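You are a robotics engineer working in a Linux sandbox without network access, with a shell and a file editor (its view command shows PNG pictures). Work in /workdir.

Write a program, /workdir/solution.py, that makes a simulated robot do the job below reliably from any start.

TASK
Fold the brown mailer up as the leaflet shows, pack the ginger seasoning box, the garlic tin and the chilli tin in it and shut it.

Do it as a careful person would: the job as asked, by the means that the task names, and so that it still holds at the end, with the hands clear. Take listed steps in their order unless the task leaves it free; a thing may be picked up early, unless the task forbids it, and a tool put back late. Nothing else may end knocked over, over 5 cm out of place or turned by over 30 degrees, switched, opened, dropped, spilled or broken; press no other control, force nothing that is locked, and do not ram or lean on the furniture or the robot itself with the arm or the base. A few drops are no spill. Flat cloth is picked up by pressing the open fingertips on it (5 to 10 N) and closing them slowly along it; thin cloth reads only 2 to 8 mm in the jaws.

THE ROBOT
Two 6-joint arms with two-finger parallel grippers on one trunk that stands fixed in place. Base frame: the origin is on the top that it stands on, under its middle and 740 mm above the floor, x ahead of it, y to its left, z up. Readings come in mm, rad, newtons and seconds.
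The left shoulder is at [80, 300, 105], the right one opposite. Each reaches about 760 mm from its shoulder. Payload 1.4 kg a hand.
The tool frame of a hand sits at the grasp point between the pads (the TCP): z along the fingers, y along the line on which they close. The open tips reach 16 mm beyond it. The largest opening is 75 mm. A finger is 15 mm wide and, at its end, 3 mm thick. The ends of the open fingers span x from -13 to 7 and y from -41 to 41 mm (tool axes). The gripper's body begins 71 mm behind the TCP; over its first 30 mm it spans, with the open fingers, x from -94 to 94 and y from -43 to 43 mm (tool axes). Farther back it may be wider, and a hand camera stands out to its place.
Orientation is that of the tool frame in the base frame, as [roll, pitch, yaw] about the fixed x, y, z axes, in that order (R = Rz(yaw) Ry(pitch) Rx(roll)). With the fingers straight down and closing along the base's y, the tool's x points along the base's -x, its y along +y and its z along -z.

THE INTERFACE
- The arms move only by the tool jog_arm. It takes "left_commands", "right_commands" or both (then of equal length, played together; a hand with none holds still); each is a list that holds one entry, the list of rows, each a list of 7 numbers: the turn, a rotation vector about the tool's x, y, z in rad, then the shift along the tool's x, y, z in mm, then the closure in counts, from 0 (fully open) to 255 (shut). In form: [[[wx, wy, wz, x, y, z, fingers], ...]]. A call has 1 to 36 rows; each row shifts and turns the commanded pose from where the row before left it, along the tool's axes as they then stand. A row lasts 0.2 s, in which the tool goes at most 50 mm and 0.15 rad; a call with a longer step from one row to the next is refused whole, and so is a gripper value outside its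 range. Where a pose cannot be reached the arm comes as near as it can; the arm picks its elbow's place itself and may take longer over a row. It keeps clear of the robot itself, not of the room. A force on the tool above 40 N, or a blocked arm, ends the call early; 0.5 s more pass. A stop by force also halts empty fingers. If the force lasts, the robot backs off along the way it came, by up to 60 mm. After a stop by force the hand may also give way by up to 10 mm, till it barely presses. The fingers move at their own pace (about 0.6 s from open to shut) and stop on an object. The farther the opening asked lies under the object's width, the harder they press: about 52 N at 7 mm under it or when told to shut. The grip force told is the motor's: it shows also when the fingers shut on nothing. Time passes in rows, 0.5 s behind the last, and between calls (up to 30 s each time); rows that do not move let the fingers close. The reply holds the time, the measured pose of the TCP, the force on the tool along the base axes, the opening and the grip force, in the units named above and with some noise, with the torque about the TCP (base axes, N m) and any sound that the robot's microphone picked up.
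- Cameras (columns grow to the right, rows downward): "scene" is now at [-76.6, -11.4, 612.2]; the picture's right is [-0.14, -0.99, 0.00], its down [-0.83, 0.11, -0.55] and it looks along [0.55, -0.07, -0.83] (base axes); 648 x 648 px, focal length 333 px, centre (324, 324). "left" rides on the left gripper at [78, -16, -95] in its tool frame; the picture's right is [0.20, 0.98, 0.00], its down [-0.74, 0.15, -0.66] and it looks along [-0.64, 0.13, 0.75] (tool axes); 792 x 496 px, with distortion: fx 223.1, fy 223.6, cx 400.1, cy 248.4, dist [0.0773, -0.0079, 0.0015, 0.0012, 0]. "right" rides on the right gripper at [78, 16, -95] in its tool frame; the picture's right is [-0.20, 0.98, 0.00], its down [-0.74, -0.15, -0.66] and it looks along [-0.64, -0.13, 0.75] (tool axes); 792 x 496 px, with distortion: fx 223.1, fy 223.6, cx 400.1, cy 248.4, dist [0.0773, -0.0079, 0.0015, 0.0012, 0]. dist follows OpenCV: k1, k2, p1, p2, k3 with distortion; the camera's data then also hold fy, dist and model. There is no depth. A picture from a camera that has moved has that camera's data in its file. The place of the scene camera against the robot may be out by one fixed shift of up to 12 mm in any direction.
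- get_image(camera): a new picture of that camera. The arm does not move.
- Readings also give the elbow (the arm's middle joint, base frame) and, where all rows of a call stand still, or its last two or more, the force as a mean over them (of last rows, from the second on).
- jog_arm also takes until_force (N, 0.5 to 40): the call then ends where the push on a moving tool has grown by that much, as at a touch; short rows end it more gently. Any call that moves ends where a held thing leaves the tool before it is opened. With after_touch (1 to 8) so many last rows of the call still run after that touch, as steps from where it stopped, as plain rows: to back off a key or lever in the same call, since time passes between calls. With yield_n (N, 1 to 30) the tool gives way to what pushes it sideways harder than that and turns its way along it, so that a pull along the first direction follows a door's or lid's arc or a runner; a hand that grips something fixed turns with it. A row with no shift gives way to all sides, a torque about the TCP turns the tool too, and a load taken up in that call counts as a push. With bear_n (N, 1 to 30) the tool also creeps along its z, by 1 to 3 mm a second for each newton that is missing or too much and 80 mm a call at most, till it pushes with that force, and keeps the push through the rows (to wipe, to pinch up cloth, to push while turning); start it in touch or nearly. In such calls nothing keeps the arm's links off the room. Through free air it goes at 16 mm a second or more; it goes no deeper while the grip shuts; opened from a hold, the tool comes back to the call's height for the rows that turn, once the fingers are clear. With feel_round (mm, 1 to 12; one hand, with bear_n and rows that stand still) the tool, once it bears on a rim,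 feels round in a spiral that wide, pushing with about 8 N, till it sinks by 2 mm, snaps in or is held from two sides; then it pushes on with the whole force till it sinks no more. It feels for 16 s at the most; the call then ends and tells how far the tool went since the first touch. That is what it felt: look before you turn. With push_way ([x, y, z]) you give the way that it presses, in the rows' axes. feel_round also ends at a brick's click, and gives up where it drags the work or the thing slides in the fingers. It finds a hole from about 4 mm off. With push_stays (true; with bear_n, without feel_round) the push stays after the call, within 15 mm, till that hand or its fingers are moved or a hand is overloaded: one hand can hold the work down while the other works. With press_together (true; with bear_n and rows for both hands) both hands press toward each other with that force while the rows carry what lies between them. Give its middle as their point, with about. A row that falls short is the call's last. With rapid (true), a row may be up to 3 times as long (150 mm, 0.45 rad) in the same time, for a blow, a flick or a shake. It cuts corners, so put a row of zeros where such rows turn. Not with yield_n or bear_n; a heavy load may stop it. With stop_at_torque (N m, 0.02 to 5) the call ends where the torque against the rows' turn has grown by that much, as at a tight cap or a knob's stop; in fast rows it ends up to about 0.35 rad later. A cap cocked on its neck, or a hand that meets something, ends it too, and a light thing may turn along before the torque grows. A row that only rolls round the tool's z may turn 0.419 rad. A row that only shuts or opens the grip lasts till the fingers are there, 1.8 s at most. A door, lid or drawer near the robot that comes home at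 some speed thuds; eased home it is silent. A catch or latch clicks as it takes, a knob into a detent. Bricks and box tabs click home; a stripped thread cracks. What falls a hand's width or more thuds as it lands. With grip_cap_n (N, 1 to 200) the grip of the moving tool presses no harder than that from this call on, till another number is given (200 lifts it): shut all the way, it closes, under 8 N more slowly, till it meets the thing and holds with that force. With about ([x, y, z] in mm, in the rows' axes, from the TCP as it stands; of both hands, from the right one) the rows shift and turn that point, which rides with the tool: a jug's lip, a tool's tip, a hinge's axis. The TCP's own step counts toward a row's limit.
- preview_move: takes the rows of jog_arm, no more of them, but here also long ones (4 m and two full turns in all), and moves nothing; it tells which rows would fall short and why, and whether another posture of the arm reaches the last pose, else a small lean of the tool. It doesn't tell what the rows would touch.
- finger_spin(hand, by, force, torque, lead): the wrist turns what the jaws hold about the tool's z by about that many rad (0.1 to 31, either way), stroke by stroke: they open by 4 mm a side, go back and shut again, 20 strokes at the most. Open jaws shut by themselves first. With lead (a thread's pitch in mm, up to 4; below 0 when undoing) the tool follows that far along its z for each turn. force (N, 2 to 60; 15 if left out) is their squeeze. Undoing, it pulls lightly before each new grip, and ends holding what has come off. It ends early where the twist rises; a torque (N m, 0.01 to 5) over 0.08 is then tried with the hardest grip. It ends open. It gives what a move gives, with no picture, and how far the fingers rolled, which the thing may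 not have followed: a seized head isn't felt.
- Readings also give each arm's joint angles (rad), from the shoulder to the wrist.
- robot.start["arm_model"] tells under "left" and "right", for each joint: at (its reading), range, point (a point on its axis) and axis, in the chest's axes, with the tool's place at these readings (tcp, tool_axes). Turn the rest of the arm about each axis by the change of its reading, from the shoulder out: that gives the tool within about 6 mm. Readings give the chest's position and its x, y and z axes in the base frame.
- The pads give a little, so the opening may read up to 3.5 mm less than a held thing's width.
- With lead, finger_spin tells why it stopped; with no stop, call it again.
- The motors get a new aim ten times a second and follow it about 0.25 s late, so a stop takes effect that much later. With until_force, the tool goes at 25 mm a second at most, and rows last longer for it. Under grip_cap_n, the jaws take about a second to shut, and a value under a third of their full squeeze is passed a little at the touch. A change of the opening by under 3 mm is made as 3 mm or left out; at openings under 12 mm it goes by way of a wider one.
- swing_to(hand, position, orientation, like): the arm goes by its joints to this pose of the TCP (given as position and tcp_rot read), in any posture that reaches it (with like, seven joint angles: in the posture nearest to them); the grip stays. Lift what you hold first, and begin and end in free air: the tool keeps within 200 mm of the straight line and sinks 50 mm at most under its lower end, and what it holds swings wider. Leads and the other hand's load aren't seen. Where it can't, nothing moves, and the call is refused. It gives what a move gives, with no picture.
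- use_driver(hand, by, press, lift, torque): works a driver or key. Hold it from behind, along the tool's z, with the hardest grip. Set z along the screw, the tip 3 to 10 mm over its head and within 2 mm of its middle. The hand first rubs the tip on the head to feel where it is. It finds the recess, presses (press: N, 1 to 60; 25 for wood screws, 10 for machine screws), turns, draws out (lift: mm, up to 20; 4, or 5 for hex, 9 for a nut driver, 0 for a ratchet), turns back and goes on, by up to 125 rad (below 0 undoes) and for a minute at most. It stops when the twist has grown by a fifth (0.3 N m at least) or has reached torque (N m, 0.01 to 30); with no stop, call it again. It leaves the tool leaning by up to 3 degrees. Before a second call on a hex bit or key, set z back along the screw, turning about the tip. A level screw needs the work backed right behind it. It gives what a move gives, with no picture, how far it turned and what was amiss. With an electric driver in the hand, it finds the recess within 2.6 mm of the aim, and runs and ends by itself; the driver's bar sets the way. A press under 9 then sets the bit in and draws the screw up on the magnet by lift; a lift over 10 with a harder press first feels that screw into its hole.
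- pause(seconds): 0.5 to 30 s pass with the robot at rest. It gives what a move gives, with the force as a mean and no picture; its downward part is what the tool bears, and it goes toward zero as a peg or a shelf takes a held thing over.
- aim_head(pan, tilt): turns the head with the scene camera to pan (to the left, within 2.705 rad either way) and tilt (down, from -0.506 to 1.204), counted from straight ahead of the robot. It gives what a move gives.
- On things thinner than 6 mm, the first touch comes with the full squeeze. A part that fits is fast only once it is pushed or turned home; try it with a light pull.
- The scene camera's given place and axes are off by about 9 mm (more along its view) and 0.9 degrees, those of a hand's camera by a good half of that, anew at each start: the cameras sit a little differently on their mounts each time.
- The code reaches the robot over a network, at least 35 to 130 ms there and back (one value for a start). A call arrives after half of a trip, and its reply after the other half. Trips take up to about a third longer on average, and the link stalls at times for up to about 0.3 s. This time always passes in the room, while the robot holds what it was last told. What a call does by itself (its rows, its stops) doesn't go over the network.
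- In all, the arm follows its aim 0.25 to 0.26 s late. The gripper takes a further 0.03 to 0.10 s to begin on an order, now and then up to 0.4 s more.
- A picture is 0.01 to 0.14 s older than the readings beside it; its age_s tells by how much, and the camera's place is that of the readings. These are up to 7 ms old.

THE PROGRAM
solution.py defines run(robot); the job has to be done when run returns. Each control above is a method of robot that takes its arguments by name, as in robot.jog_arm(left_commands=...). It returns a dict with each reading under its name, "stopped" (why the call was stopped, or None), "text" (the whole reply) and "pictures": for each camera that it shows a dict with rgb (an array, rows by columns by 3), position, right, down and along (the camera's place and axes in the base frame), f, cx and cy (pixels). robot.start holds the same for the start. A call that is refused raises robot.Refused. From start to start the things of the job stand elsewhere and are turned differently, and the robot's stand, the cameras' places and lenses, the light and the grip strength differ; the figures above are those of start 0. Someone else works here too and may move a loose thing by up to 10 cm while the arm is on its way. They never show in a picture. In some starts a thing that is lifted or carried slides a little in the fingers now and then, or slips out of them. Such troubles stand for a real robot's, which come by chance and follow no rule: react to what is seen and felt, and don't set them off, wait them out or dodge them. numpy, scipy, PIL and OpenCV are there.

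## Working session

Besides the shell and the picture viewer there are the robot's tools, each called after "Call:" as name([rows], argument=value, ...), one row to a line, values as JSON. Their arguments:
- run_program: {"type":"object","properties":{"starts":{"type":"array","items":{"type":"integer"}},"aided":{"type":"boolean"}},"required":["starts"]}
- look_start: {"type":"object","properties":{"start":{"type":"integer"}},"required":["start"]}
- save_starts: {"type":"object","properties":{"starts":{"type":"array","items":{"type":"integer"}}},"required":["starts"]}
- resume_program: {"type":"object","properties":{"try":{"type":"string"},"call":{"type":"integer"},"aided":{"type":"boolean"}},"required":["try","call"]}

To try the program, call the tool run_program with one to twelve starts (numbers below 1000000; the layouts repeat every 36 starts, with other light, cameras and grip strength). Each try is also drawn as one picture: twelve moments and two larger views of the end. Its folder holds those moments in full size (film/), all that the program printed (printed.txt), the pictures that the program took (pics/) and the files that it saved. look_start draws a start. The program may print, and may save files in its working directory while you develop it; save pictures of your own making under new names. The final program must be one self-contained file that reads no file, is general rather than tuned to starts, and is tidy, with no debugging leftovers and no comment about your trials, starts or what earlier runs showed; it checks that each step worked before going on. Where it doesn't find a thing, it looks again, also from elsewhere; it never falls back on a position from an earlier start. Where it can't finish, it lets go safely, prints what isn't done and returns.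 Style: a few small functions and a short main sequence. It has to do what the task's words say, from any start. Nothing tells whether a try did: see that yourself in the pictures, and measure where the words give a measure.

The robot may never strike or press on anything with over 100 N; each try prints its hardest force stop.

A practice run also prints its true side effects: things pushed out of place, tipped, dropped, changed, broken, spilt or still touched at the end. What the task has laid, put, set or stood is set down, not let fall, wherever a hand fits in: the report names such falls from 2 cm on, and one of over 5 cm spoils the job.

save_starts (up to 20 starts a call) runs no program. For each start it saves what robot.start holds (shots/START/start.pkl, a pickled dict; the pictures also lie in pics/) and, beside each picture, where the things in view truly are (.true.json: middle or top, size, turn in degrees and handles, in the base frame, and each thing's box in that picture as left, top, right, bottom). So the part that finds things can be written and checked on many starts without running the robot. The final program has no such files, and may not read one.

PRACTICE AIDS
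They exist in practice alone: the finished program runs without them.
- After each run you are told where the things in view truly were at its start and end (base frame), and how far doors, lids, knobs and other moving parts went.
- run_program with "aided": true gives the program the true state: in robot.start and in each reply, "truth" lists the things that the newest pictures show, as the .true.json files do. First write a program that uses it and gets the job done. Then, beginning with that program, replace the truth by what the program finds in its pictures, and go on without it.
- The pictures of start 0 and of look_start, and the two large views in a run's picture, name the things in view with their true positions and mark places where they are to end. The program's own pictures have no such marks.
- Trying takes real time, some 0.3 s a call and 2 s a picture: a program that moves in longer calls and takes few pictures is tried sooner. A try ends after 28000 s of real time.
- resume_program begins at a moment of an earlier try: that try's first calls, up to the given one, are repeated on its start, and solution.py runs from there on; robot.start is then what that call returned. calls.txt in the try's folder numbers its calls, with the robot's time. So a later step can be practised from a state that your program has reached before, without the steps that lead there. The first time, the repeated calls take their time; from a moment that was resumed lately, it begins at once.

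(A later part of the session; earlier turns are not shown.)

```bash
cd /workdir && cat src/g_main.py && cat tools/build.py && cat spy.py
```

```text
# ---------------------------------------------------------------- the job

class Site:
    """Where the mailer is worked on, where the board lay at first, and the berths of the goods that are packed."""

    def __init__(self):
        self.x = self.y = self.least = self.overhang = self.home = None
        self.berths = {}
        self.miss = 0  # by how much along the box the left hand misses a berth

    def at(self, y):
        """A state with the front wall toward the robot, kept far enough from the wall for the right elbow."""
        return vec(self.x, max(y, self.least), 180)


def work(rig, box, hand, skill, crease, likely, least, *others):
    """Lets a hand work on a crease until a look shows it folded far enough."""
    for _ in range(3):
        start = box[crease]
        if start >= least:
            return
        try:
            skill(rig, box, hand)
        except Failed as why:
            print(f'Trying the {crease} again:', why)
            withdraw(rig, hand)
        stand_by(rig, box, hand)
        look(rig, box, {crease: (min(start, 0) - 10, likely, likely + 25), **dict(others)}, hand)
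    if box[crease] < least:
        raise Failed(f'the {crease} will not fold')


def get_ready(rig):
    """Finds the blank and learns the robot's errors on it."""
    rig.park(*HANDS)
    for aim in ((300, 0), (300, 0), (250, 200), (250, -200), (200, 0)):
        rig.aim_head(aim)
        box = rig.box = find_blank(rig.view('scene'))
        if box:
            rig.aim_head((300, 0))
            rig.wall = find_table_end(rig.view('scene')) - 4
            if calibrate(rig, box, HANDS if box.state[1] < -40 else ['left']):
                return box
    raise Failed('the blank is not found')


def shift_board(rig, place):
    for _ in range(4):
        drag_board(rig, place)
        if np.linalg.norm(rig.board.middle - place) < 16:
            return
    raise Failed('the board will not slide')


def make_room(rig, box, site):
    """Settles on a place for folding, with the lid over the table's edge, and draws the board out of the way."""
    edge = find_table_edge(rig.view('scene'))
    seek_board(rig, seek(rig, 'garlic')[0])
    site.home = site.home or rig.board
    if rig.board.right_end < 176:
        shift_board(rig, vec(min(315, edge - 52), rig.board.middle[1] + 192 - rig.board.right_end, BOARD_TOP))
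    site.x, site.y = min(278, edge - 68), np.clip(rig.board.right_end - 260, -80, -15)
    site.least = rig.wall + 430
    site.overhang = vec(max(edge - 100, 242), *site.at(site.y)[1:])
    rig.park('left')


def lay_out(rig, box, site):
    """Raises the front wall, and takes the blank by it to the place for folding."""
    hand = 'left' if box.state[1] > -40 else 'right'
    look(rig, box, {})
    for _ in range(9):
        if box['front'] > 43:
            break
        lever(rig, box, hand, 'front', sorted(((-45, 0), (45, 0)), key=lambda spot: box.at(56, spot[0], 0)[0]), (45, 35))
        look(rig, box, {'front': (0, box['front'] + 18, 80)}, hand)
    else:
        raise Failed('the front wall will not rise')
    for _ in range(8):
        off = box.state[:3] - site.overhang
        if np.hypot(*off[:2]) > 14 or abs((off[2] + 180) % 360 - 180) > 4:
            carry(rig, box, hand, site.overhang + (-5, 0, 0))
            look(rig, box, {'front': (30, box['front'], 80)}, hand)
            continue
        box.state[2] %= 360
        rig.park(*HANDS)
        if calibrate(rig, box, HANDS, 5):
            return
        look(rig, box, {})
    raise Failed('the blank does not get to the place for folding')


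def raise_back_wall(rig, box, site):
    ears = [('back ear' + sign, (-45, -28, 5)) for sign in '+-']
    work(rig, box, 'left', lambda *_: fold_back(rig, box), 'back', 90, 78, ('lid', (-20, -6, 10)), *ears)


def fold_ears(rig, box, site, hand):
    hold_front(rig, box, OTHER[hand], 78, site.at(site.y))
    work(rig, box, hand, fold_front_ear, 'front ear' + SIGN[hand], 89, 65)
    work(rig, box, hand, fold_back_ear, 'back ear' + SIGN[hand], 84, 62, ('back', (60, 77, 100)))


def roll_side(rig, box, site, hand):
    """Rolls a side wall over its ears, till its tabs click."""
    beside, sign = rig.board.right_end, SIGN[hand]
    y = np.clip(beside - 320, -130, site.y) if hand == 'left' else np.clip(beside - 230, -40, 0)
    for _ in range(2):
        hold_front(rig, box, OTHER[hand], 89, site.at(y))
        work(rig, box, hand, raise_back, 'back', 91, 85)
        raise_side(rig, box, hand)
        roll_over(rig, box, hand)
        clicked = latch_side(rig, box, hand)
        stand_by(rig, box, hand)
        box.state = box.bent({'top' + sign: 88, 'inner' + sign: 92, 'front ear' + sign: 90, 'back ear' + sign: 90}).state
        rolled = {} if clicked else {'top' + sign: (0, 45, 100), 'inner' + sign: (0, 60, 140)}
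        look(rig, box, {'outer' + sign: (0, 90, 100), **rolled}, hand)
        if clicked and box['outer' + sign] > 80:
            box.lock(*(part + sign for part in ('front ear', 'back ear', 'outer', 'top', 'inner')), 'front', 'back')
            return
    raise Failed(f'the {hand} side wall does not stay')


def pack(rig, box, site, name):
    """Gets one of the goods into a berth, clear of the lid's flaps. If it has slipped, it is slid or taken up anew."""
    taken = [berth for other, berth in site.berths.items() if other != name]
    berths = [MIDDLE] if name == 'ginger' else [end for end in ENDS if end not in taken]
    release_front(rig, box)
    set_down = False
    for _ in range(5):
        found = find_packed(rig.view('scene'), box, name)
        if not found and name in site.berths:
            return  # it is hidden, but the fingers have felt it until they set it down
        found = found or seek(rig, name, rig.board.middle)
        u, v = place = box.flat(found[0])
        if box.holds(found[0]):
            berth = site.berths[name] = min(berths, key=lambda berth: abs(berth.v - v))
            if abs(u) < 22 and abs(v) < (57 if berth.v else 10):
                site.miss += 0.8 * v * (set_down and berth == MIDDLE)
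                return
            slide_inside(rig, box, place, vec(-5, berth.v))
            set_down = False
        elif -165 < v < 0 and abs(u) < 100:
            slide(rig, box, 'left', MIDDLE, place, (35, -182) - place)
        else:
            pick(rig, name, found, berths[0].lean)
            put(rig, box, name, berths[0], site.miss)
            site.berths[name], set_down = berths[0], True
            stand_by(rig, box, 'left')
        look(rig, box, {})
    raise Failed(f'the {name} does not get to its place in the box')


def fold_flaps(rig, box, site, hand):
    """Folds the lid's wing on a hand's side, and with the right hand the tuck flap before it."""
    if hand == 'right':
        hold_front(rig, box, 'left', 89, site.at(45))
        work(rig, box, hand, fold_tuck, 'tuck', 71, 55)
    else:
        hold_front(rig, box, 'right', 89, vec(min(site.x - 5, 267), -35, 180))
    work(rig, box, hand, fold_wing, 'wing' + SIGN[hand], 94, 84)


def shut(rig, box, site):
    """Shuts the lid with the wings and the tuck flap inside."""
    place = vec(site.x - 8, 30, 180)
    if box['lid'] < 25 and any(abs(box.state[:3] - place) > (20, 20, 8)):
        hold_front(rig, box, 'right', 89, place)
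    release_front(rig, box)
    holder = hold_rim(rig, box, 'right', (0, 15))
    look(rig, box, {})
    work(rig, box, 'left', press_lid, 'lid', 48, 30)
    tuck_in(rig, box, 'left')
    stand_by(rig, box, 'left')
    let_go(rig, 'right', holder)
    stand_by(rig, box, 'right')
    if not looks_shut([rig.view(camera) for camera in ('scene', *HANDS)], box):
        look(rig, box, {'lid': (20, 60, 85), 'tuck': (55, 90, 125)}, *HANDS)
        raise Failed('the lid does not stay shut')
    box['lid'], box['tuck'] = 91, 88


def tidy(rig, box, site):
    """Draws the board back to where it lay."""
    if np.linalg.norm(rig.board.middle - site.home.middle) > 30:
        in_the_way = box.cloud()[:, 1].max() - site.home.right_end
        if in_the_way > 0:
            push_right(rig, box, in_the_way)
        seek_board(rig, rig.board.middle)
        shift_board(rig, site.home.middle + 18 * unit(rig.board.middle - site.home.middle))


STEPS = [(make_room,), (lay_out,), (raise_back_wall,), (fold_ears, 'right'), (fold_ears, 'left'),
         (roll_side, 'left'), (roll_side, 'right'), *((pack, name) for name in (*GOODS, 'garlic')),
         (fold_flaps, 'right'), (fold_flaps, 'left'), (shut,), (tidy,)]


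def free_hands(rig):
    """Sets down what is carried, lets go with both hands and takes them out of the way."""
    put_back(rig)
    rig.holder = None
    for hand in HANDS:
        withdraw(rig, hand)
    rig.park(*HANDS)


def attempt(rig, site, step, *what):
    """Runs a step. After a mishap it frees the hands, looks again and begins the step anew."""
    box = rig.box
    for again in range(5):
        try:
            if again:
                free_hands(rig)
                look(rig, box, {'front': (box['front'] - 35, box['front'], box['front'] + 15)})
            return step(rig, box, site, *what)
        except (Failed, rig.robot.Refused) as why:
            print('Trouble at', step.__name__, *what, '-', why)
    raise Failed(' '.join((step.__name__, *what, 'and what comes after it')))


def run(robot):
    rig, site = Rig(robot), Site()
    try:
        get_ready(rig)
        for step in STEPS:
            attempt(rig, site, *step)
        print('The mailer is folded, packed and shut.')
    except (Failed, robot.Refused) as why:
        print('Not done:', why)
        with suppress(Failed, robot.Refused):
            free_hands(rig)
import glob
open('/workdir/lib.py','w').write(''.join(open(f).read() for f in sorted(glob.glob('/workdir/src/*.py'))))
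"""Development harness: logs every call, keeps pictures with their arm states, checkpoints."""
import os, sys, pickle, time, traceback, copy
import lib
from lib import *
np.set_printoptions(precision=1,suppress=True,linewidth=220)
import re
_m=re.search(r'start(\d+)',os.getcwd()); START=int(_m.group(1)) if _m else -1
Box.locked=frozenset()
def I(v): return '('+','.join(str(int(round(x))) for x in v)+')'
TN={'front wall':'front','back wall':'back','lid':'lid','tuck flap':'tuck'}
for s,n in(('right','+'),('left','-')):
    TN.update({s+' front ear':'front ear'+n,s+' back ear':'back ear'+n,s+' outer wall':'outer'+n,s+' wall top':'top'+n,s+' inner wall':'inner'+n,s+' lid wing':'wing'+n,s+' wing':'wing'+n})
SH={n:(''.join(w[0] for w in n.rstrip('+-').split()) if 'ear' in n else n.rstrip('+-')[:2])+(n[-1] if n[-1] in '+-' else '') for n in NAMES}
class Spy:
    def __init__(s,robot):
        s.robot=robot; s.start=robot.start; s.Refused=robot.Refused; s.n=0; s.truth={}; s.fresh=set(); s.raw=open('raw.pkl','ab'); s.rig=None; s.clock=0; s.f=open('log.txt','a'); s.note(s.start); s.t0=time.time()
    def note(s,r):
        if r.get('truth') is not None:
            s.fresh={TN.get(t['name'].replace('brown mailer ','')) for t in r['truth']}
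            for t in r['truth']: s.truth[t['name'].replace('brown mailer ','')]=t
        s.clock=r.get('clock',s.clock)
    def __getattr__(s,name):
        def call(**k):
            r=getattr(s.robot,name)(**k); s.n+=1; s.note(r)
            pickle.dump((s.n,name,k,{a:b for a,b in r.items() if a!='pictures'},{h:(a.told,a.aim) for h,a in s.rig.arms.items()} if s.rig else None),s.raw); s.raw.flush()
            extra=[l[:150] for l in r['text'].split('\n') if l and not l.startswith(('clock','left_','right_','chest','head pan')) and 'joints allow' not in l and 'stops so far' not in l and 'as much as was asked' not in l and 'picture' not in l.lower()[:40] and not l.startswith('stopped in')]
            if extra and name!='get_image' and not r['text'].startswith('every') and 'joint 6' not in r['text']: s.log('   TEXT',extra)
            return r
        return call
    def log(s,*a): print(*a,file=s.f,flush=True)
    def true_state(s):
        b=s.truth.get('brown mailer'); st=np.zeros(19)
        if b: st[:3]=*b['centre'][:2],b['yaw']-90
        for n,t in s.truth.items():
            if n in TN and 'now' in t: st[2+NAMES.index(TN[n])]=t['now']
        return st
    def ang(s):
        b=s.truth.get('brown mailer')
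        if not b: return ''
        return f"T{I(b['centre'])}{(b['yaw']-90)%360:.0f}"+(f" t{b['tilt']}" if b['tilt'] else '')+' '+show(s.true_state(),s.fresh)
def show(st,fresh=NAMES): return ' '.join(f"{SH[n]}{'=' if n in fresh else '?'}{a:.0f}" for n,a in zip(NAMES[1:],st[3:]) if abs(a)>1.4)
class DRig(Rig):
    tag=''; loud=True
    def play(s,plans,**k):
        goal={h:s.arms[h].pose(p[-1][0])[0] for h,p in plans.items()}
        r=Rig.play(s,plans,**k)
        if s.loud or r:
            o=f"#{s.robot.n} {s.tag}"
            for h in plans:
                a=s.arms[h]; p,R=a.pose(); o+=f" {h[0].upper()}{I(p+R[:,2]*TIP)} e{I(p-goal[h])} F{I(a.force)} g{a.gap:.0f}"
            s.robot.log(o,'STOP '+r[:60] if r else '','|',s.robot.ang())
        return r
    def view(s,camera):
        v=Rig.view(s,camera); os.makedirs('v',exist_ok=True)
        w=copy.copy(v); w.light=w.brown=None; w.rgb=cv2.imencode('.png',v.rgb)[1]; w.hidden=cv2.imencode('.png',v.hidden)[1]
        w.truth=s.robot.true_state(); w.all=dict(s.robot.truth); w.camera=camera; w.tag=s.tag; w.arms=copy.deepcopy(s.arms); w.box=copy.deepcopy(getattr(s,'box',None))
        pickle.dump(w,open(f'v/{s.robot.n:04d}.pkl','wb'))
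        return v
    def say(s,*a): s.robot.log(f'#{s.robot.n} t={s.robot.clock:.0f}',*a,'|',s.robot.ang())
    def mark(s,name):
        d={k:v for k,v in s.__dict__.items() if k not in('robot','move')}
        pickle.dump((d,s.robot.n,s.robot.truth),open(f'mark_{name}.pkl','wb')); s.say('MARK',name)
def load_view(f):
    w=pickle.load(open(f,'rb')); hid=cv2.imdecode(w.hidden,0)
    v=View(dict(rgb=cv2.imdecode(w.rgb,1),f=w.f[0],fy=w.f[1],cx=w.centre[0],cy=w.centre[1],dist=w.lens),w.place,w.axes,w.arms.values())
    for k in('truth','all','camera','tag','arms','box'): setattr(v,k,getattr(w,k))
    return v
def begin(robot,mark=None):
    spy=Spy(robot)
    if mark:
        d,n,truth=pickle.load(open(mark,'rb')); rig=DRig.__new__(DRig); rig.__dict__.update(d); rig.robot=spy; spy.n=n; spy.truth={**truth,**spy.truth}
    else: rig=DRig(spy)
    spy.rig=rig
    if mark:
        for a in rig.arms.values(): a.read(robot.start) if 'left_position' in robot.start else 0
        if not hasattr(rig.site,'miss'): rig.site.miss=0
    return rig
def guarded(f):
    def run(robot):
        try: f(robot)
        except Exception: print(traceback.format_exc()[-700:])
    return run
def draw(view,state,k=1,mask=.0):
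    im=(view.rgb*(1-mask*view.hidden[...,None])).astype(np.uint8); im=cv2.resize(im,None,fx=k,fy=k,interpolation=cv2.INTER_CUBIC)
    if state is not None:
        _,_,px,_,oc=outline(view,state)
        for p,o in zip(px,oc): cv2.circle(im,tuple(np.int32(((p+.5)*k-.5)*16).tolist()),14,(0,80,255) if o else (255,0,0),-1,cv2.LINE_AA,4)
    return im
def resume(robot,mark):
    rig=begin(robot,mark)
    for a in rig.arms.values():
        if not hasattr(a,'trim'): a.trim=np.zeros(6)
        if not hasattr(a,'slack'): a.slack=False
    rig.clicks=0
    if not hasattr(rig,'off'):
        rig.off=rig.box.state[:3]-rig.robot.true_state()[:3]; rig.off[2]=(rig.off[2]+180)%360-180
        if getattr(lib,'DRY',0): rig.off*=0
    if getattr(lib,'DRY',0):
        for h,a in rig.arms.items(): robot.P[h]=[*a.told,a.opening]
    return rig
def sync(rig,box,cam='scene'):
    if cam: rig.view(cam)
    if getattr(lib,'DRY',0): return True
    box.state[:]=rig.robot.true_state(); box.state[:3]+=rig.off; box.state[2]%=360
    return True
def stepwise(rig,pics=()):
    mv=DRig.move; n=[0]
    def move(paths,pace=30,**k):
        (h,gs),=paths.items()
        for x in gs:
            r=mv(rig,{h:[x]},pace,**(k if x is gs[-1] else {a:b for a,b in k.items() if a!='hold'})); n[0]+=1
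            if n[0] in pics: rig.view('scene')
        return r
    rig.move=move

STAGES=['_'.join((s[0].__name__,)+s[1:])+'2'*(s in lib.STEPS[:i]) for i,s in enumerate(lib.STEPS)]
def instrument(rig):
    """tags every skill and logs what the looks give against the truth"""
    def wrap(name):
        f=getattr(lib,name)
        def g(*a,**k):
            old,loud=rig.tag,rig.loud; rig.tag=name; rig.loud=loud and name not in('calibrate','stand_by','look_down')
            try: r=f(*a,**k)
            finally: rig.tag,rig.loud=old,loud
            if name=='calibrate': rig.say('CAL',rig.box.state[:3],*[a.error for a in rig.arms.values()],rig.scene_error[0],len(rig.sightings))
            if name in('pick','put','slide','latch_side'): rig.say('RESULT',name,r,things(rig))
            return r
        setattr(lib,name,g)
    for n in 'calibrate withdraw lever carry fold_back grip_front hold_front free_hands release_front fold_front_ear fold_back_ear raise_back raise_side roll_over latch_side fold_tuck fold_wing hold_rim tuck_in press_lid pick put slide slide_inside drag_board look_down stand_by push_right'.split():
        if hasattr(lib,n): wrap(n)
    lib.print=lambda *a:(print(f'#{rig.robot.n}',*a),rig.say('PRINT',*a))
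    m=lib.measure
    def measure(views,box,doubts,shift=25):
        st,share,good=m(views,box,doubts,shift); T=rig.robot.true_state(); d=st-T; d[2]=(d[2]+180)%360-180
        rig.say(f'LOOK s{shift} {share:.2f} d{I(d[:3])}',' '.join(f'{SH[n]}:{a:.0f}/{t:.0f}' for n,a,t in zip(NAMES[1:],st[3:],T[3:]) if n in doubts or abs(a-t)>6))
        return st,share,good
    lib.measure=measure
    for n in('find_goods','find_board','find_table_edge','find_packed','looks_shut'):
        def g(*a,f=getattr(lib,n),n=n):
            r=f(*a); rig.robot.log(f'#{rig.robot.n} FIND',n,a[1] if n=='find_goods' else a[2] if n=='find_packed' else '',(I(r[0]),round(r[1])) if isinstance(r,tuple) else r,things(rig)); return r
        setattr(lib,n,g)
def provoke(rig,drops):
    """practice only: lets a thing go once at (u, v, up), to try the recovery. drops = {name: (u, v, up)}"""
    put=lib.put
    def g(rig,box,name,berth,miss):
        if name not in drops: return put(rig,box,name,berth,miss)
        u,v,up=drops.pop(name); at=lambda u,v,up:over_floor(box,berth,u,v,up)
        lib.look(rig,box,{}); rig.swing({'left':at(0,-175,35)},50); rig.move({'left':[at(0,-175,78),at(u,v,78),at(u,v,up)]},25,hold=2)
        rig.move({'left':[(*at(u,v,up)[:2],GOODS[name].width+8)]},hold=2,grip_cap_n=200); rig.move({'left':[at(u,v,85)]},15,hold=3)
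        rig.say('PROVOKED',name,things(rig)); raise Failed('provoked')
    lib.put=g
def things(rig): return ' '.join(f"{k[:2] if 'board' not in k else 'B'}{I(v['centre'])}{v['yaw']:.0f}"+(f"t{v['tilt']}" if v['tilt'] else '') for k,v in rig.robot.truth.items() if any(w in k for w in('ginger','garlic','chilli','board')))
def job(robot,marks=None,last='tidy',drops={}):
    """the whole job, or from a stage's mark on: marks = {start: (try, stage)}"""
    first=marks[START][1] if marks and START in marks else None
    rig=begin(robot,f'/workdir/runs/{marks[START][0]}/mark_{first}.pkl' if first else None); instrument(rig); provoke(rig,dict(drops.get(START,{})))
    try:
        if not first: rig.site=Site(); rig.tag='ready'; lib.get_ready(rig)
        for name in STAGES[STAGES.index(first or STAGES[0]):STAGES.index(last)+1]:
            rig.tag=name; rig.mark(name); lib.attempt(rig,rig.site,*lib.STEPS[STAGES.index(name)])
        rig.mark('end'); print('DONE',round(rig.robot.clock))
    except (Failed,robot.Refused) as why: print('FAILED',rig.tag,rig.robot.n,why); rig.say('FAILED',why); rig.mark('failed'); guarded(lambda _:lib.free_hands(rig))(0)
    except Exception: print(traceback.format_exc()[-500:]); rig.say('CRASH',traceback.format_exc())
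```

```bash
cd /workdir && sed -n 318,382p src/f_skills.py; cat src/d_view.py | sed -n 150,318p
```

```text
    goal = tip_at(point + corner(R), R, opening, -np.sign(R[:, 1] @ out))
    return rig.arms[hand].pressing(goal, -push[0] * out - push[1] * Z, point)


def raise_side(rig, box, hand):
    """The holding hand tips the mailer, so that a finger gets under the side flap; the finger raises it."""
    def polar(angle, radius, opening=SHUT):
        v, h = radius * heading(angle)[:2]
        return on_side(rig, box, hand, 98 + v, h, 50, opening, (min(angle / 50, 1), 0))

    holder = rig.holder
    wedge = rig.choose(hand, ([on_side(rig, box, hand, v, h, tilt) for v, h in ((243, 70), (243, 9), (216, 9))]
                              for tilt in (55, 50, 45)))
    rig.swing({hand: wedge[0]})
    rig.move({holder: [tipped(rig, box, holder, 7)]}, 8, hold=1)
    rig.reach(hand, wedge[1:2], 2)
    rig.move({hand: wedge[2:]}, 12)
    rig.move({holder: [tipped(rig, box, holder, 0), on_front(rig, holder, box, box['front'], SHUT, 10)]}, 8, hold=1)
    rig.move({hand: [polar(16, 118), polar(28, 116), polar(40, 108), polar(50, 97), polar(62, 90),
                     polar(72, 88, 36), polar(86, 88, 44)]}, 15)


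def roll_over(rig, box, hand):
    """One finger backs the outer wall while the other rolls the inner wall over it."""
    def astride(angle, radius, outer_v, outer_h, push):
        v, h = (98, 65) + radius * heading(90 + angle)[:2]
        return on_side(rig, box, hand, v, h, np.degrees(np.arctan2(h - outer_h, outer_v - v)),
                       np.hypot(outer_v - v, h - outer_h), push)

    rig.move({hand: [astride(25, 26, 112, 56, (2, 0)), astride(50, 28, 107, 52, (3, 2)),
                     astride(75, 31, 105, 50, (2, 3)), astride(100, 34, 104, 48, (1, 4)),
                     astride(125, 37, 104, 42, (0, 4)), astride(140, 40, 104, 36, (0, 3))]}, 8, hold=SET)


def latch_side(rig, box, hand):
    """The jaws squeeze a rolled side wall and the palm presses it down. Tells whether both its tabs clicked."""
    def jaws(opening, h, press=0, u=-43, slant=48, v=95):
        s, back = -SIDE[hand], box.way(-1, 0, 0)
        R = lean(back, slant, -back)
        goal = tip_at(box.at(u, s * v, h) + corner(R), R, opening)
        return rig.arms[hand].pressing(goal, -press * Z, box.at(20, s * 95, 66))

    enough = rig.clicks + 2
    rig.move({hand: [jaws(42, 28, 0, 4, 20, 83), jaws(30, 20, 0, 4, 20, 89), jaws(13, 20, 0, 4, 20)]}, 5, hold=2)
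    rig.move({hand: [jaws(22, 22, 0, 4, 20), jaws(22, 22, 0, -20, 35), jaws(22, 24)]}, 8)
    rig.move({hand: [jaws(SHUT, 22)]}, hold=3)
    rig.move({hand: [jaws(SHUT, 22)]}, hold=2, grip_cap_n=9)
    rig.move({hand: [jaws(SHUT, 14)]}, 4)
    for press in (12, 14, 16, 18):
        rig.move({hand: [jaws(SHUT, 13, press)]}, 4, hold=3)
        rig.move({hand: [jaws(16, 13, press)]}, hold=2, grip_cap_n=200)
        if rig.clicks >= enough:
            break
        rig.move({hand: [jaws(SHUT, 13, press)]}, hold=5, grip_cap_n=15)
    rig.move({hand: [jaws(16, 13, 20)]}, 4, hold=2, grip_cap_n=200)
    rig.leave(hand, [jaws(16, 24), jaws(30, 24), jaws(30, 100, 0, -20, 40)], 15)
    return rig.clicks >= enough


# ---------------------------------------------------------------- shutting

def fold_tuck(rig, box, hand):
    """The jaws take the tuck flap by its corner and turn it about its crease."""
    arm, s, out = rig.arms[hand], -SIDE[hand], outward(box, hand)


def locate_camera(view, state):
    """How well a hand's camera finds its own pose by the blank's edges, and that place and those axes."""
    seeming, found = search_place(view, state, 45, 6), []
    R = turn(Z, state[2] - seeming[2])
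    for view.place, view.axes in ((view.place, view.axes),
                                  (vec(*state[:2], 0) + R @ (view.place - vec(*seeming[:2], 0)), view.axes @ R.T)):
        _, share, matched = fit([view], state, np.zeros(19), (20, 5), (30, 25, 15, 15, 8, 4, 2.5))
        found.append((share * (matched > 80), view.place, view.axes))
    return max(found, key=lambda f: f[0])


def edge_score(views, state):
    """How well the box's edges, in a state, lie on edges in the views."""
    strengths = [edge_strength(view, *outline(view, state)[2:], 1)[1].max(1) for view in views]
    return (np.concatenate(strengths).clip(0, 0.35) - 0.17).sum()


def measure(views, box, doubts, shift=25):
    """The box's state in the views (the scene first), and the share and the number of edge points that are found.

    The doubts give the range of angles in which a crease is sought afresh; all others are taken as near."""
    spread = np.r_[15, 15, 5, np.full(16, 2.5)]
    doubts = {name: span for name, span in doubts.items() if name not in box.locked}
    spread[[2 + NAMES.index(name) for name in doubts]] = 10
    spread[[2 + NAMES.index(name) for name in box.locked]] = 0
    box = box.bent({})
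    for reaches in ((6, 4), (3, 2.5)):
        if reaches[0] > 3:
            box.state = search_place(views[0], box.state, shift, 5 + shift / 4)
        for name, (low, high) in doubts.items():
            angles, expected = np.arange(low, high + 1, 3), box[name]
            box[name] = max(angles, key=lambda a: edge_score(views, box.bent({name: a}).state) - abs(a - expected) / 300)
        box.state, *quality = fit(views, box.state, spread, CAMERA_SPREADS[:len(views)], reaches)
    return box.state, *quality


def looks_shut(views, box):
    """Whether a shut lid fits the views (the scene first) better than one ajar or with its tuck flap outside."""
    def score(lid, tuck):
        return edge_score(views[1:], box.bent({'lid': lid, 'tuck': tuck}).state)

    box = box.bent({'lid': 91, 'tuck': 88})
    box.state, share, _ = fit(views, search_place(views[0], box.state, 35, 12), np.r_[15, 15, 5, np.zeros(16)],
                              CAMERA_SPREADS, (6, 4, 3))
    others = [(lid, 179 - lid) for lid in range(58, 83, 3)] + [(lid, 72) for lid in (45, 65, 87)]
    return share > 0.55 and max(score(lid, 179 - lid) for lid in (86, 88, 91)) > max(score(*other) for other in others)


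def table_map(view, height, step=5.0, area=((-200, 620), (-700, 760))):
    """The picture laid on a level plane: the points, their colours and whether each is in sight."""
    x, y = np.meshgrid(*(np.arange(*span, step) for span in area), indexing='ij')
    points = np.dstack([x, y, 0 * x + height])
    pixels = view.project(points)
    colours = cv2.remap(view.rgb, *np.float32(pixels).transpose(2, 0, 1), cv2.INTER_LINEAR)
    return points, np.float32(colours), view.shows(points, pixels)


def warmth(colours):
    return (colours[..., 0] - colours[..., 2]) / (colours.sum(-1) + 20)


def best_placing(evidence, points, shape, headings):
    """Lays a shape (a square mask about its origin) over a map: best score, place and heading."""
    found, middle = [], (len(shape) - 1) / 2
    for degrees in headings:
        turned = cv2.warpAffine(shape, cv2.getRotationMatrix2D((middle, middle), degrees, 1), shape.shape)
        ring = cv2.dilate(turned, np.ones((9, 9))) - turned
        kernel = turned / turned.sum() - ring / ring.sum()
        score = cv2.filter2D(evidence, -1, kernel, borderType=cv2.BORDER_CONSTANT)
        found.append((score.max(), *points.reshape(-1, 3)[score.argmax(), :2], degrees))
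    return max(found)


def fit_blank(view, state):
    """The blank's state near a given one, for a scene camera whose own place is in doubt, and how well it fits."""
    return fit([view], state, np.r_[60, 60, 20, np.zeros(16)], (9, 0.9), (10, 6, 4, 3))[:2]


def find_blank(view):
    """The flat blank in a picture of the scene camera, or None."""
    points, colours, seen = table_map(view, CARD)
    warm = warmth(colours)
    warm -= np.median(warm[seen & (abs(points[..., 0] - 150) < 150)].clip(max=np.percentile(warm[seen], 40)))
    shape = np.float32(np.pad(LABELS >= 0, ((25, 176), (75, 76)))[::5, ::5])
    evidence = np.float32((np.clip(warm / 0.15, 0, 1) - 0.5) * seen)
    _, *placing = best_placing(evidence, points, shape, range(-180, 180, 4))
    box = Box(*placing)
    box.state, share = fit_blank(view, box.state)
    return box if share > 0.6 else None


def find_table_edge(view):
    """The x of the table's front edge, where its grey gives way to the warmer floor."""
    points, colours, seen = table_map(view, 0, 2.0)
    warm = np.where(seen & (abs(points[..., 1] + 30) < 420), warmth(colours), np.nan)
    rows = np.flatnonzero(abs(points[:, 0, 0] - 400) < 130)
    steps = [np.nanmedian(warm[i + 1:i + 6].mean(0) - warm[i - 5:i].mean(0)) for i in rows]
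    return points[rows[np.nanargmax(steps)], 0, 0]


def find_table_end(view):
    """The y of the table's right end, where its grey gives way to a paler wall; far off if none shows."""
    points, colours, seen = table_map(view, 0, 2.0, ((140, 320), (-700, -340)))
    pale, warm = np.log(colours.sum(-1) + 20), warmth(colours)
    fair = seen[:, :-6] & seen[:, 6:] & (warm[:, 6:] < warm[:, :-6] + 0.03)
    steps = np.percentile(fair * (pale[:, :-6] - pale[:, 6:]), 70, axis=0)
    return points[0, steps.argmax() + 3, 1] if steps.max() > 0.2 else -700.0


def tinted(colours, tones, least):
    """Where colours are saturated enough and have a tone in a range: the hue, raised a little by the saturation."""
    hue, saturation, value = cv2.split(cv2.cvtColor(colours / 255, cv2.COLOR_RGB2HSV))
    dark = min(0.25 * np.median(value[value > 0]), 0.12)
    return ((hue + 20 * saturation - tones[0]) % 360 < tones[1] - tones[0]) & (saturation > least) & (value > dark)


def patches(mask, gap):
    """The outlines of the patches in a mask, with gaps of a few cells closed."""
    closed = cv2.morphologyEx(np.uint8(mask), cv2.MORPH_CLOSE, np.ones((gap, gap)))
    return cv2.findContours(closed, cv2.RETR_EXTERNAL, cv2.CHAIN_APPROX_NONE)[0]


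def find_goods(view, name, floor=BOARD_TOP):
    """Where one of the goods stands on a floor of some height, and the heading of its length; or None."""
    goods, step = GOODS[name], 2.0
    points, colours, seen = table_map(view, floor + 12, step, ((-80, 470), (-400, 760)))
    border, found = cv2.dilate(np.uint8(~seen), np.ones((3, 3))), []
    for least in (0.17, 0.25, 0.35, 0.5):
        for contour in patches(tinted(colours, goods.tones, least) & seen, 7):
            hull = cv2.convexHull(contour)[:, 0]
            if len(hull) > 3 and border[hull[:, 1], hull[:, 0]].mean() < 0.1:
                middle, sides, angle = cv2.minAreaRect(np.float32(points[hull[:, 1], hull[:, 0], :2]))
                fill = cv2.contourArea(contour) * step ** 2 / max(sides[0] * sides[1], 1)
                misfit = abs(vec(*sorted(sides)) - 3 - (goods.width, goods.length)).max() + 25 * max(0.8 - fill, 0)
                found.append((misfit, *middle, angle + 90 * (sides[1] > sides[0])))
    if found and min(found)[0] < 14:
        _, x, y, angle = min(found)
        return vec(x, y, floor), angle
    return None


def find_packed(view, box, name):
    """Where one of the goods shows between the box's walls, and the heading of the box; or None."""
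    goods, step = GOODS[name], 2.0
    points, colours, seen = table_map(view, 18, step, box.middle[:2, None] + (-120, 120))
    mask = tinted(colours, goods.tones + vec(-1.5, 0), goods.saturation) & seen & box.holds(points)
    for patch in map(cv2.moments, patches(mask, 5)):
        if patch['m00'] * step ** 2 > 0.35 * goods.width * goods.length:
            return points[0, 0] * (1, 1, 0) + step * vec(patch['m01'], patch['m10'], 0) / patch['m00'], box.state[2]
    return None


def find_board(view, near):
    """The middle of the white board near a point and the heading of its length, by its edges; or None."""
    points, colours, seen = table_map(view, BOARD_TOP, 3.0, near[:2, None] + (-300, 300))
    plain = cv2.erode(np.float32(seen & (np.ptp(colours, axis=-1) < 0.4 * colours.max(-1))), np.ones((5, 5)))
    slopes = np.float32(np.gradient(cv2.GaussianBlur(np.log(colours.min(-1) + 10), (0, 0), 1)))
    slopes *= plain / (np.hypot(*slopes) + 0.03)
    found = []
    for degrees in range(0, 180, 2):
        corners = cv2.convexHull(np.int32(((BOARD_CORNERS @ turn(Z, degrees).T)[:, 1::-1] / 3 + 55) * 16))
        shape = cv2.fillConvexPoly(np.zeros((111, 111), np.uint8), corners, 255, cv2.LINE_AA, 4)
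        rim = np.float32(np.gradient(shape / 255))
        score = sum(cv2.filter2D(a, -1, b, borderType=cv2.BORDER_CONSTANT) for a, b in zip(slopes, rim))
        score *= (np.linalg.norm(points - near, axis=-1) < 130) / np.hypot(*rim).sum()
        found.append((score.max(), score.argmax(), degrees))
    score, index, degrees = max(found)
    return Board(points.reshape(-1, 3)[index], degrees) if score > 0.38 else None
```

```bash
cd /workdir && cat src/e_rig.py; cat src/a_geometry.py
```

```text
# ---------------------------------------------------------------- moving

OPEN, SHUT = 75.0, 0.0
DETOURS = np.array([(0, 0, 0), (0, 0, 50), (0, 50, 0), (0, 50, 50), (60, 0, 20), (-40, 40, 0), (0, 0, 100), (0, 100, 0),
                    (0, 90, 90), (50, 50, 50), (-40, 90, 40), (100, 0, 60), (30, -60, 50)], float)


def lean(toward, degrees, camera):
    """Tool axes: fingers down with the camera on the given side, then leant to point toward a way."""
    return turn(unit(np.cross(toward, Z)), degrees) @ frame(-Z, camera)


def tip_at(point, R, opening, finger=0):
    """The goal that puts one fingertip (+1, -1: on that side of the tool's y; 0: their middle) at a point."""
    return point - R @ vec(0, finger * opening / 2, TIP), R, opening


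class Rig:
    """The robot, moved in true poses."""

    def __init__(self, robot):
        self.robot = robot
        self.arms = {hand: Arm(hand, robot.start) for hand in HANDS}
        self.box = self.board = None
        self.holder = None  # the hand that has the front wall
        self.picked = None  # the goal at which the left hand took up what it carries
        self.wall = -np.inf
        self.sightings = []
        self.scene_error = np.zeros(3), np.eye(3)
        self.clicks = 0

    def take(self, reply):
        for arm in self.arms.values():
            arm.read(reply)
        self.clicks += reply['text'].count('click')
        return reply

    def anchor(self, hand):
        """Has the robot aim at where a hand is, so that its aim is known again."""
        arm = self.arms[hand]
        arm.told, arm.slack = arm.reading, True
        with suppress(self.robot.Refused):
            self.robot.swing_to(hand=hand, **arm.posture)

    def play(self, plans, hold=0, **options):
        """Runs each hand's list of (joint angles, opening). Gives why it ended early, or None."""
        done, count = 0, max(map(len, plans.values())) + hold
        while done < count:
            batch = range(done, min(done + 36, count))
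            slack = {hand: [(arm.aim, arm.opening)] for hand, arm in self.arms.items() if arm.slack}
            rows = {hand + '_commands': [[self.arms[hand].row(*plan[min(i, len(plan) - 1)]) for i in batch]]
                    for hand, plan in {**slack, **plans}.items()}
            reply = self.take(self.robot.jog_arm(**rows, **options))
            stopped, done = reply['stopped'] or 'out of reach' * ('out of reach' in reply['text']), batch.stop
            for hand, arm in self.arms.items():
                arm.slack = False
                if stopped:
                    self.anchor(hand)
            if 'left the tool' in stopped:
                row = re.search(r'row (\d+)', stopped)
                done = min(batch.start + int(row[1]) if row else done, count - 1)
            elif stopped:
                for hand in plans:
                    self.arms[hand].forget_aim()
                return stopped
        return None

    def move(self, paths, pace=30, short=0.03, **options):
        """Takes each hand through its goals (place, axes, opening) in straight lines, pace mm to a row.

        A joint at its end may fall short by some rad."""
        plans = {hand: [] for hand in paths}
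        last = {hand: self.arms[hand].goal for hand in paths}
        for goals in zip(*paths.values()):
            steps = {hand: (p - last[hand][0], log(last[hand][1].T @ R), opening - last[hand][2])
                     for hand, (p, R, opening) in zip(paths, goals)}
            count = 1 + int(max(max(np.linalg.norm(shift), 330 * np.linalg.norm(spin), abs(change) / 2)
                                for shift, spin, change in steps.values()) / pace)
            for hand, (shift, spin, change) in steps.items():
                p, R, opening = last[hand]
                for s in np.arange(1, count + 1) / count:
                    q, room = self.arms[hand].joints(p + shift * s, R @ rot(spin * s))
                    if room < -short:
                        raise Failed(f'the {hand} arm cannot reach {np.round(p + shift * s)}')
                    plans[hand].append((q, opening + change * s))
            last = dict(zip(paths, goals))
        return self.play(plans, **options)

    def leave(self, hand, goals, pace=30, **options):
        """Takes a hand away from the work, and goes on more slowly after a stop."""
        for slower in (1, 2, 3):
            if not self.move({hand: goals}, pace / slower, 0.2, **options):
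                return
        raise Failed(f'the {hand} hand is caught')

    def gaps(self, hand, plan, things):
        """How far the arm stays from some things, and from the wall beside the table, at each step of a plan."""
        balls = np.array([self.arms[hand].balls(*step)[7:] for step in plan])
        points = cKDTree(np.vstack([[-1000 * Z]] + [thing.cloud() for thing in things if thing]))
        return (np.minimum(points.query(balls[..., :3])[0], balls[..., 1] - self.wall) - balls[..., 3]).min(1)

    def route(self, hand, goal, floor, detour):
        """A plan by the joints that is shifted by a detour on its way, and how much nearer it comes to things."""
        arm, (p, R, opening) = self.arms[hand], goal
        p0, R0, _ = last = arm.goal
        corners, room = zip(*(arm.joints(*pose) for pose in ((p0 + detour, R0), (p + detour, R), (p, R))))
        if room[-1] < 0:
            raise Failed(f'the {hand} arm cannot reach {np.round(p)}')
        corners = [arm.aim, *corners]
        fine = [arm.pose(a + (b - a) * s) for a, b in zip(corners, corners[1:])
                for s in np.linspace(0, 1, 2 + int(60 * abs(b - a).max()))]
        for place, _ in fine:
            place[2] = max(place[2], min(floor, p[2], p0[2]))
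        plan = []
        for (place, axes), (ahead, then) in zip(fine, fine[1:]):
            if np.linalg.norm(ahead - last[0]) > 36 or np.linalg.norm(log(then.T @ last[1])) > 0.115:
                plan.append((arm.joints(place, axes)[0], opening))
                last = place, axes
        plan.append((corners[-1], opening))
        gaps = np.minimum(20, self.gaps(hand, [(arm.aim, arm.opening), *plan], (self.box, self.board)))
        return plan, min(gaps) - min(gaps[0], gaps[-1]) - 100 * (detour.any() and min(room) < 0.02)

    def swing(self, goals, floor=60, graze=np.inf):
        """Takes each hand to its goal round what is in the way, with the tool no lower than floor.

        It does not set out on a way that comes more than graze nearer to things than its ends do."""
        plans = {}
        for hand, goal in goals.items():
            routes = []
            for detour in DETOURS * (1, SIDE[hand], 1):
                plan, gap = self.route(hand, goal, floor, detour)
                if gap > max((best for _, best in routes), default=-np.inf):
                    free = self.allows(hand, [q for q, _ in plan[::-1 - len(plan) // 30][::-1]])
                    routes.append((plan, gap - 200 * (not free)))
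                if routes[-1][1] > -2:
                    break
            plans[hand], gap = max(routes, key=lambda route: route[1])
            if gap < -graze:
                raise Failed(f'the {hand} arm finds no free way')
            self.arms[hand].trim /= 2
        if self.play(plans, hold=1) or max(self.arms[hand].lag for hand in plans) > 20:
            raise Failed('an arm has met something on its way')

    def reach(self, hand, goals, tolerance, pace=15):
        """Moves a hand through free air, and pushes its joints the last bit to their aim."""
        arm = self.arms[hand]
        if self.move({hand: goals}, pace, hold=2) and np.linalg.norm(arm.pose()[0] - goals[-1][0]) > 12:
            raise Failed(f'the {hand} hand does not get to its place')
        for _ in range(3):
            if arm.lag < tolerance or np.linalg.norm(arm.force) > 9:
                break
            arm.trim = np.clip(arm.trim + 0.8 * (arm.aim - arm.q), -0.03, 0.03)
            self.play({hand: [(arm.aim, arm.opening)]}, hold=1)

    def allows(self, hand, joints):
        """Whether the robot lets the arm take these joint angles one after another."""
        arm = self.arms[hand]
        lead_in = np.linspace(arm.aim, joints[0], 2 + int(abs(joints[0] - arm.aim).max() / 1.3))[1:-1]
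        poses = [arm.told] + [fk(hand, q)[:2] for q in (*lead_in, *joints)]
        rows = [[*map(float, log(R0.T @ R)), *map(float, R0.T @ (p - p0)), 128]
                for (p0, R0), (p, R) in zip(poses, poses[1:])]
        short = re.search(r'short: row [\d, ]*?(\d+) \(', self.robot.preview_move(**{hand + '_commands': [rows]})['text'])
        return not short or int(short[1]) <= len(lead_in)

    def can(self, hand, goals, margin=0.04, avoid=None, by=-3):
        """Whether the arm can take these poses, off its joints' ends and clear of the robot, the wall and the board."""
        joints, room = zip(*(self.arms[hand].joints(p, R) for p, R, _ in goals))
        plan = [(q, opening) for q, (_, _, opening) in zip(joints, goals)]
        return (min(room) > margin and min(self.gaps(hand, plan, avoid or [self.board])) > by
                and self.allows(hand, joints))

    def choose(self, hand, paths, **demands):
        """The first of some paths that the arm can follow."""
        for goals in paths:
            if self.can(hand, goals, **demands):
                return goals
        raise Failed(f'the {hand} arm finds no way to reach the place')

    def view(self, camera):
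        picture = self.robot.get_image(camera=camera)['pictures'][camera]
        if camera in HANDS:
            return View(picture, *self.arms[camera].camera(), self.arms.values())
        shift, twist = self.scene_error
        axes = np.array([picture[k] for k in ('right', 'down', 'along')])
        return View(picture, picture['position'] + shift, twist @ axes, self.arms.values())

    def aim_head(self, point):
        self.take(self.robot.aim_head(pan=float(np.arctan2(point[1], point[0] + 100)), tilt=float(
            np.clip(np.arctan2(610, np.hypot(point[0] + 80, point[1])), 0, 1.2))))

    def park(self, *hands):
        self.swing({hand: (vec(300, 300 * SIDE[hand], 300), lean(X, 45, -X), OPEN) for hand in hands}, 150)


# ---------------------------------------------------------------- calibrating

def survey_poses(rig, hand, box, count):
    """Poses with widely differing wrist angles from which the hand camera sees the blank."""
    arm, random, found, chosen = rig.arms[hand], np.random.default_rng(0), [], []
    middle = box.middle + Y * SIDE[arm.hand] * np.clip(-SIDE[arm.hand] * box.middle[1] - 100, 0, 150)
    for _ in range(4000):
        p = middle + random.uniform((-90, -160, 80), (120, 160, 190))
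        R = lean(heading(random.uniform(0, 360)), random.uniform(0, 48), heading(random.uniform(0, 360)))
        q, room = arm.joints(p, R)
        place, axes = arm.camera(q)
        wrist = p + R @ WRIST
        if (room > 0.2 and q[1] > -0.2 and axes[2, 2] < -0.5 and wrist[1] * SIDE[arm.hand] > -60
                and min(np.hypot(*point[:2]) for point in (p, place, wrist)) > 160
                and np.hypot(*(wrist - base_of(arm.hand))[:2]) > 170
                and np.linalg.norm(place - axes[2] * place[2] / axes[2, 2] - middle) < 110):
            found.append((q, (p, R, OPEN)))
    while found and len(chosen) < count:
        found.sort(key=lambda a: min((np.linalg.norm(a[0] - b[0]) for b in chosen), default=0))
        q, goal = found.pop()
        if rig.can(hand, [goal], avoid=(box, rig.board), by=20):
            chosen.append((q, goal))
    return [goal for _, goal in sorted(chosen, key=lambda a: a[0][5])]


def adjust(rig, box):
    """Fits both arms' errors and the blank's place to where the hand cameras found themselves."""
    places = 1 + max(sighting[0] for sighting in rig.sightings)

    def residuals(x):
        for arm, error in zip(rig.arms.values(), x[:30].reshape(2, 15)):
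            arm.set_error(error)
        parts = [x[:30] / np.tile(ARM_ERROR, 2)]
        for index, hand, q, state, place, axes in rig.sightings:
            shift = x[30 + 3 * index:][:3]
            middle, R = vec(*state[:2], 0), turn(Z, shift[2])
            p, A = rig.arms[hand].camera(q)
            parts += [(middle + R @ (place - middle) + vec(*shift[:2], 0) - p) / 0.9,
                      np.degrees(log(A.T @ axes @ R.T)) / 0.3]
        return np.concatenate(parts + [x[30:] / 50])

    x = solve(residuals, np.zeros(30 + 3 * places), (100, 10, 4, 2, 2), slice(30, None))
    box.state[:3] = rig.sightings[-1][3][:3] + x[-3:]
    return np.median(abs(residuals(x)[30:]))


def survey(rig, box, hand, count, index):
    """Looks at the blank from several poses of a hand. Gives where the camera found itself each time."""
    sightings = []
    for goal in survey_poses(rig, hand, box, count):
        rig.swing({hand: goal}, 100)
        share, place, axes = locate_camera(rig.view(hand), box.state)
        if share > 0.7:
            sightings.append((index, hand, rig.arms[hand].q, box.state.copy(), place, axes))
    rig.park(hand)
    return sightings


def calibrate(rig, box, hands, count=7):
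    """Learns the errors of the arms and the cameras on the blank. Tells whether it lay still and was seen well."""
    index = 1 + max((sighting[0] for sighting in rig.sightings), default=-1)
    before = fit_blank(rig.view('scene'), box.state)[0]
    found = [survey(rig, box, hand, count, index) for hand in hands]
    if min(map(len, found)) < count // 2 or any(abs(fit_blank(rig.view('scene'), box.state)[0] - before)[:3] > (4, 4, 1.5)):
        return False
    rig.sightings += sum(found, [])
    if adjust(rig, box) > 2:
        raise Failed('the pictures of the blank do not agree')
    rig.scene_error = np.zeros(3), np.eye(3)
    view = rig.view('scene')
    place, axes = view.place, view.axes
    share = fit([view], box.state, np.zeros(19), (9, 0.9), (20, 10, 6, 4, 3))[1]
    rig.scene_error = view.place - place, view.axes @ axes.T
    return share > 0.6


def look(rig, box, doubts, *hands):
    """Measures the mailer anew. The doubts give, for creases that were worked, the least, likely and most angle.

    Where the likely state fits badly, it is sought farther off, as it was before, and with its walls in doubt."""
    def measured(start, sought, shift):
        return measure([rig.view(camera) for camera in ('scene', *hands)], start, sought, shift)

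    expected = box.bent({name: likely for name, (_, likely, _) in doubts.items() if name not in box.locked})
    ranges = {name: (low, high) for name, (low, _, high) in doubts.items()}
    loose = {name: (max(box[name] - 45, -25), min(box[name] + 45, 110)) for name in ('front', 'back', 'lid')}
    state, share, matched = measured(expected, ranges, 25)
    for search in ((box, ranges, 120), (expected, ranges, 120), (expected, {**loose, **ranges}, 25)):
        if share < 0.7:
            other = measured(*search)
            if other[1] > share + 0.09 and other[2] > 1.1 * matched:
                state, share, matched = other
    if share < 0.45:
        raise Failed('the mailer does not look as it should')
    box.state = state

"""Folds a roll-end mailer from its flat blank, packs three goods in it and shuts it."""
import re
from collections import namedtuple
from contextlib import suppress
from itertools import product

import cv2
import numpy as np
from scipy.ndimage import map_coordinates
from scipy.spatial import cKDTree
from scipy.spatial.transform import Rotation

# ---------------------------------------------------------------- geometry

X, Y, Z = np.eye(3)
HANDS = ('left', 'right')
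SIDE = {'left': 1, 'right': -1}
OTHER = {'left': 'right', 'right': 'left'}


class Failed(Exception):
    """A step did not work."""


def vec(*a):
    return np.array(a, float)


def unit(v):
    return v / (np.linalg.norm(v, axis=-1, keepdims=True) + 1e-12)


def rot(v):
    return cv2.Rodrigues(np.asarray(v, float))[0]


def turn(axis, degrees):
    return rot(axis * np.radians(degrees))


def log(R):
    return Rotation.from_matrix(R).as_rotvec()


def heading(degrees):
    return turn(Z, degrees)[:, 0]


def frame(z, x):
    """Tool axes with the fingers along z and the camera side toward x."""
    z = unit(z)
    y = unit(np.cross(z, x))
    return np.column_stack([np.cross(y, z), y, z])


def solve(residuals, x, scales, robust=slice(None)):
    """Gauss-Newton steps; residuals beyond the scale of a step count for little."""
    for scale in scales:
        r = residuals(x)
        J = np.stack([(residuals(x + d * 1e-3) - r) / 1e-3 for d in np.eye(len(x))], 1)
        w = np.ones(len(r))
        w[robust] = 1 / (1 + (r[robust] / scale) ** 2)
        x = x - np.linalg.solve(J.T @ (J * w[:, None]), J.T @ (w * r))
    return x
```

```bash
cd /workdir && grep -n "GOODS\b\|Berth\|MIDDLE\|ENDS\|def holds" -A3 src/c_box.py | sed -n 1,60p; cat src/b_arm.py | sed -n 60,147p
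```

```text
8:GOODS = {'ginger': Goods(48, 85, (72, 190), 0.2),
9-         'garlic': Goods(50, 50, (53.5, 82), 0.65),
10-         'chilli': Goods(50, 50, (-10, 31), 0.6)}
11-# A place along the box for one of the goods, with the lean and the camera's side of the hand that sets it there.
12:Berth = namedtuple('Berth', 'v lean side')
13:MIDDLE, ENDS = Berth(0, 22, 0), [Berth(48, 22, -90), Berth(-48, 15, -90)]
14-
15-
16-def mirrored(half):
--
132:    def holds(self, points):
133-        """Which points lie over the floor between the walls."""
134-        return (abs(self.flat(points)) < (50, 88)).all(-1)
135-

    def __init__(self, hand, start):
        self.hand = hand
        self.read(start)
        self.first = self.q
        self.set_error(np.zeros(15))
        self.forget_aim()
        self.opening = 75.0 if self.gap > 73 else self.gap
        self.spot = 0  # how far from the middle of the front wall the hand holds it
        picture = start['pictures'][hand]
        p, R = self.told
        self.mount = (R.T @ (vec(*picture['position']) - p),
                      np.array([picture[k] for k in ('right', 'down', 'along')]) @ R)

    def read(self, reply):
        self.gap = reply[self.hand + '_finger_gap']
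        self.force = vec(*reply[self.hand + '_wrist_force'])
        self.reading = (vec(*reply[self.hand + '_position']),
                        Rotation.from_euler('xyz', reply[self.hand + '_tcp_rot']).as_matrix())
        self.q = ik(self.hand, *self.reading)[0]
        self.posture = {name: reply[f'{self.hand}_{key}'] for name, key in
                        (('position', 'position'), ('orientation', 'tcp_rot'), ('like', 'joint angles'))}

    def set_error(self, error):
        self.error = error
        self.zero = np.radians(error[:6])
        self.shift = (fk(self.hand, self.first)[0] - fk(self.hand, self.first + self.zero)[0]
                      + error[6:9] - 2.5 * Z)

    def forget_aim(self):
        self.told, self.aim, self.slack = self.reading, self.q, False
        self.lead, self.trim = np.zeros(6), np.zeros(6)

    def pose(self, q=None):
        p, R, _ = fk(self.hand, (self.q if q is None else q) + self.zero)
        return p + self.shift, R

    @property
    def goal(self):
        return (*self.pose(self.aim), self.opening)

    @property
    def lag(self):
        """How far the fingertips are from where they are meant to be."""
        (p, R), (aim, axes) = self.pose(), self.pose(self.aim)
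        return np.linalg.norm(p - aim + TIP * (R - axes)[:, 2])

    def joints(self, p, R):
        q, room = ik(self.hand, p - self.shift, R)
        q = q - self.zero
        return q, min((q - Q_LOW).min(), (Q_HIGH - q).min(), room + 0.1)

    def pressing(self, goal, force, point):
        """What to ask of the soft joints so that the hand stays at a goal while it pushes at a point."""
        p, R, opening = goal
        q, lever = self.joints(p, R)[0], R.T @ (point - p)
        moved = np.array([a + A @ lever for a, A in map(self.pose, q + 1e-4 * np.eye(6))])
        p, R = self.pose(q + (moved - point) @ force * 1e4 / STIFFNESS)
        return p + SAG * force[2] * Z, R, opening

    def camera_in_tool(self):
        return self.mount[0] + self.error[9:12], self.mount[1] @ rot(np.radians(self.error[12:]))

    def camera(self, q=None):
        """Place of the hand camera and its axes (rows: right, down, along)."""
        (p, R), (place, axes) = self.pose(q), self.camera_in_tool()
        return p + R @ place, axes @ R.T

    def row(self, q, opening):
        """The jog row to the joint angles q, led by the friction of each joint."""
        self.lead = np.clip(self.lead + 4 * (q - self.aim), -FRICTION, FRICTION)
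        (p0, R0), (p, R, _) = self.told, fk(self.hand, np.clip(q + self.lead + self.trim, Q_LOW, Q_HIGH))
        spin, shift = log(R0.T @ R), R0.T @ (p - p0)
        step = np.r_[spin, shift] / max(1, np.linalg.norm(spin) / 0.148, np.linalg.norm(shift) / 49)
        self.told, self.aim, self.opening = (p0 + R0 @ step[3:], R0 @ rot(step[:3])), q, opening
        return [*map(float, step), int(round(np.clip(255 * (1 - opening / 75), 0, 255)))]

    def balls(self, q, opening):
        """Spheres (x, y, z, radius) that hold the arm and its hand."""
        shoulder, elbow, pitch, wrist = fk(self.hand, q)[2]
        p, R = self.pose(q)
        chain = [shoulder * vec(1, 1, 0), shoulder, elbow, pitch, wrist, p + R @ vec(-44, 0, -110)]
        links = [(*(a + (b - a) * s), 44) for a, b in zip(chain, chain[1:]) for s in np.linspace(0, 1, 7)]
        hand = np.vstack([(FINGER_BALLS + vec(0, opening / 2, 0, 0)) * (1, s, 1, 1) for s in (1, -1)]
                         + [BODY_BALLS * (1, -SIDE[self.hand], 1, 1)])
        return np.vstack([links, np.column_stack([p + hand[:, :3] @ R.T, hand[:, 3]])])
```

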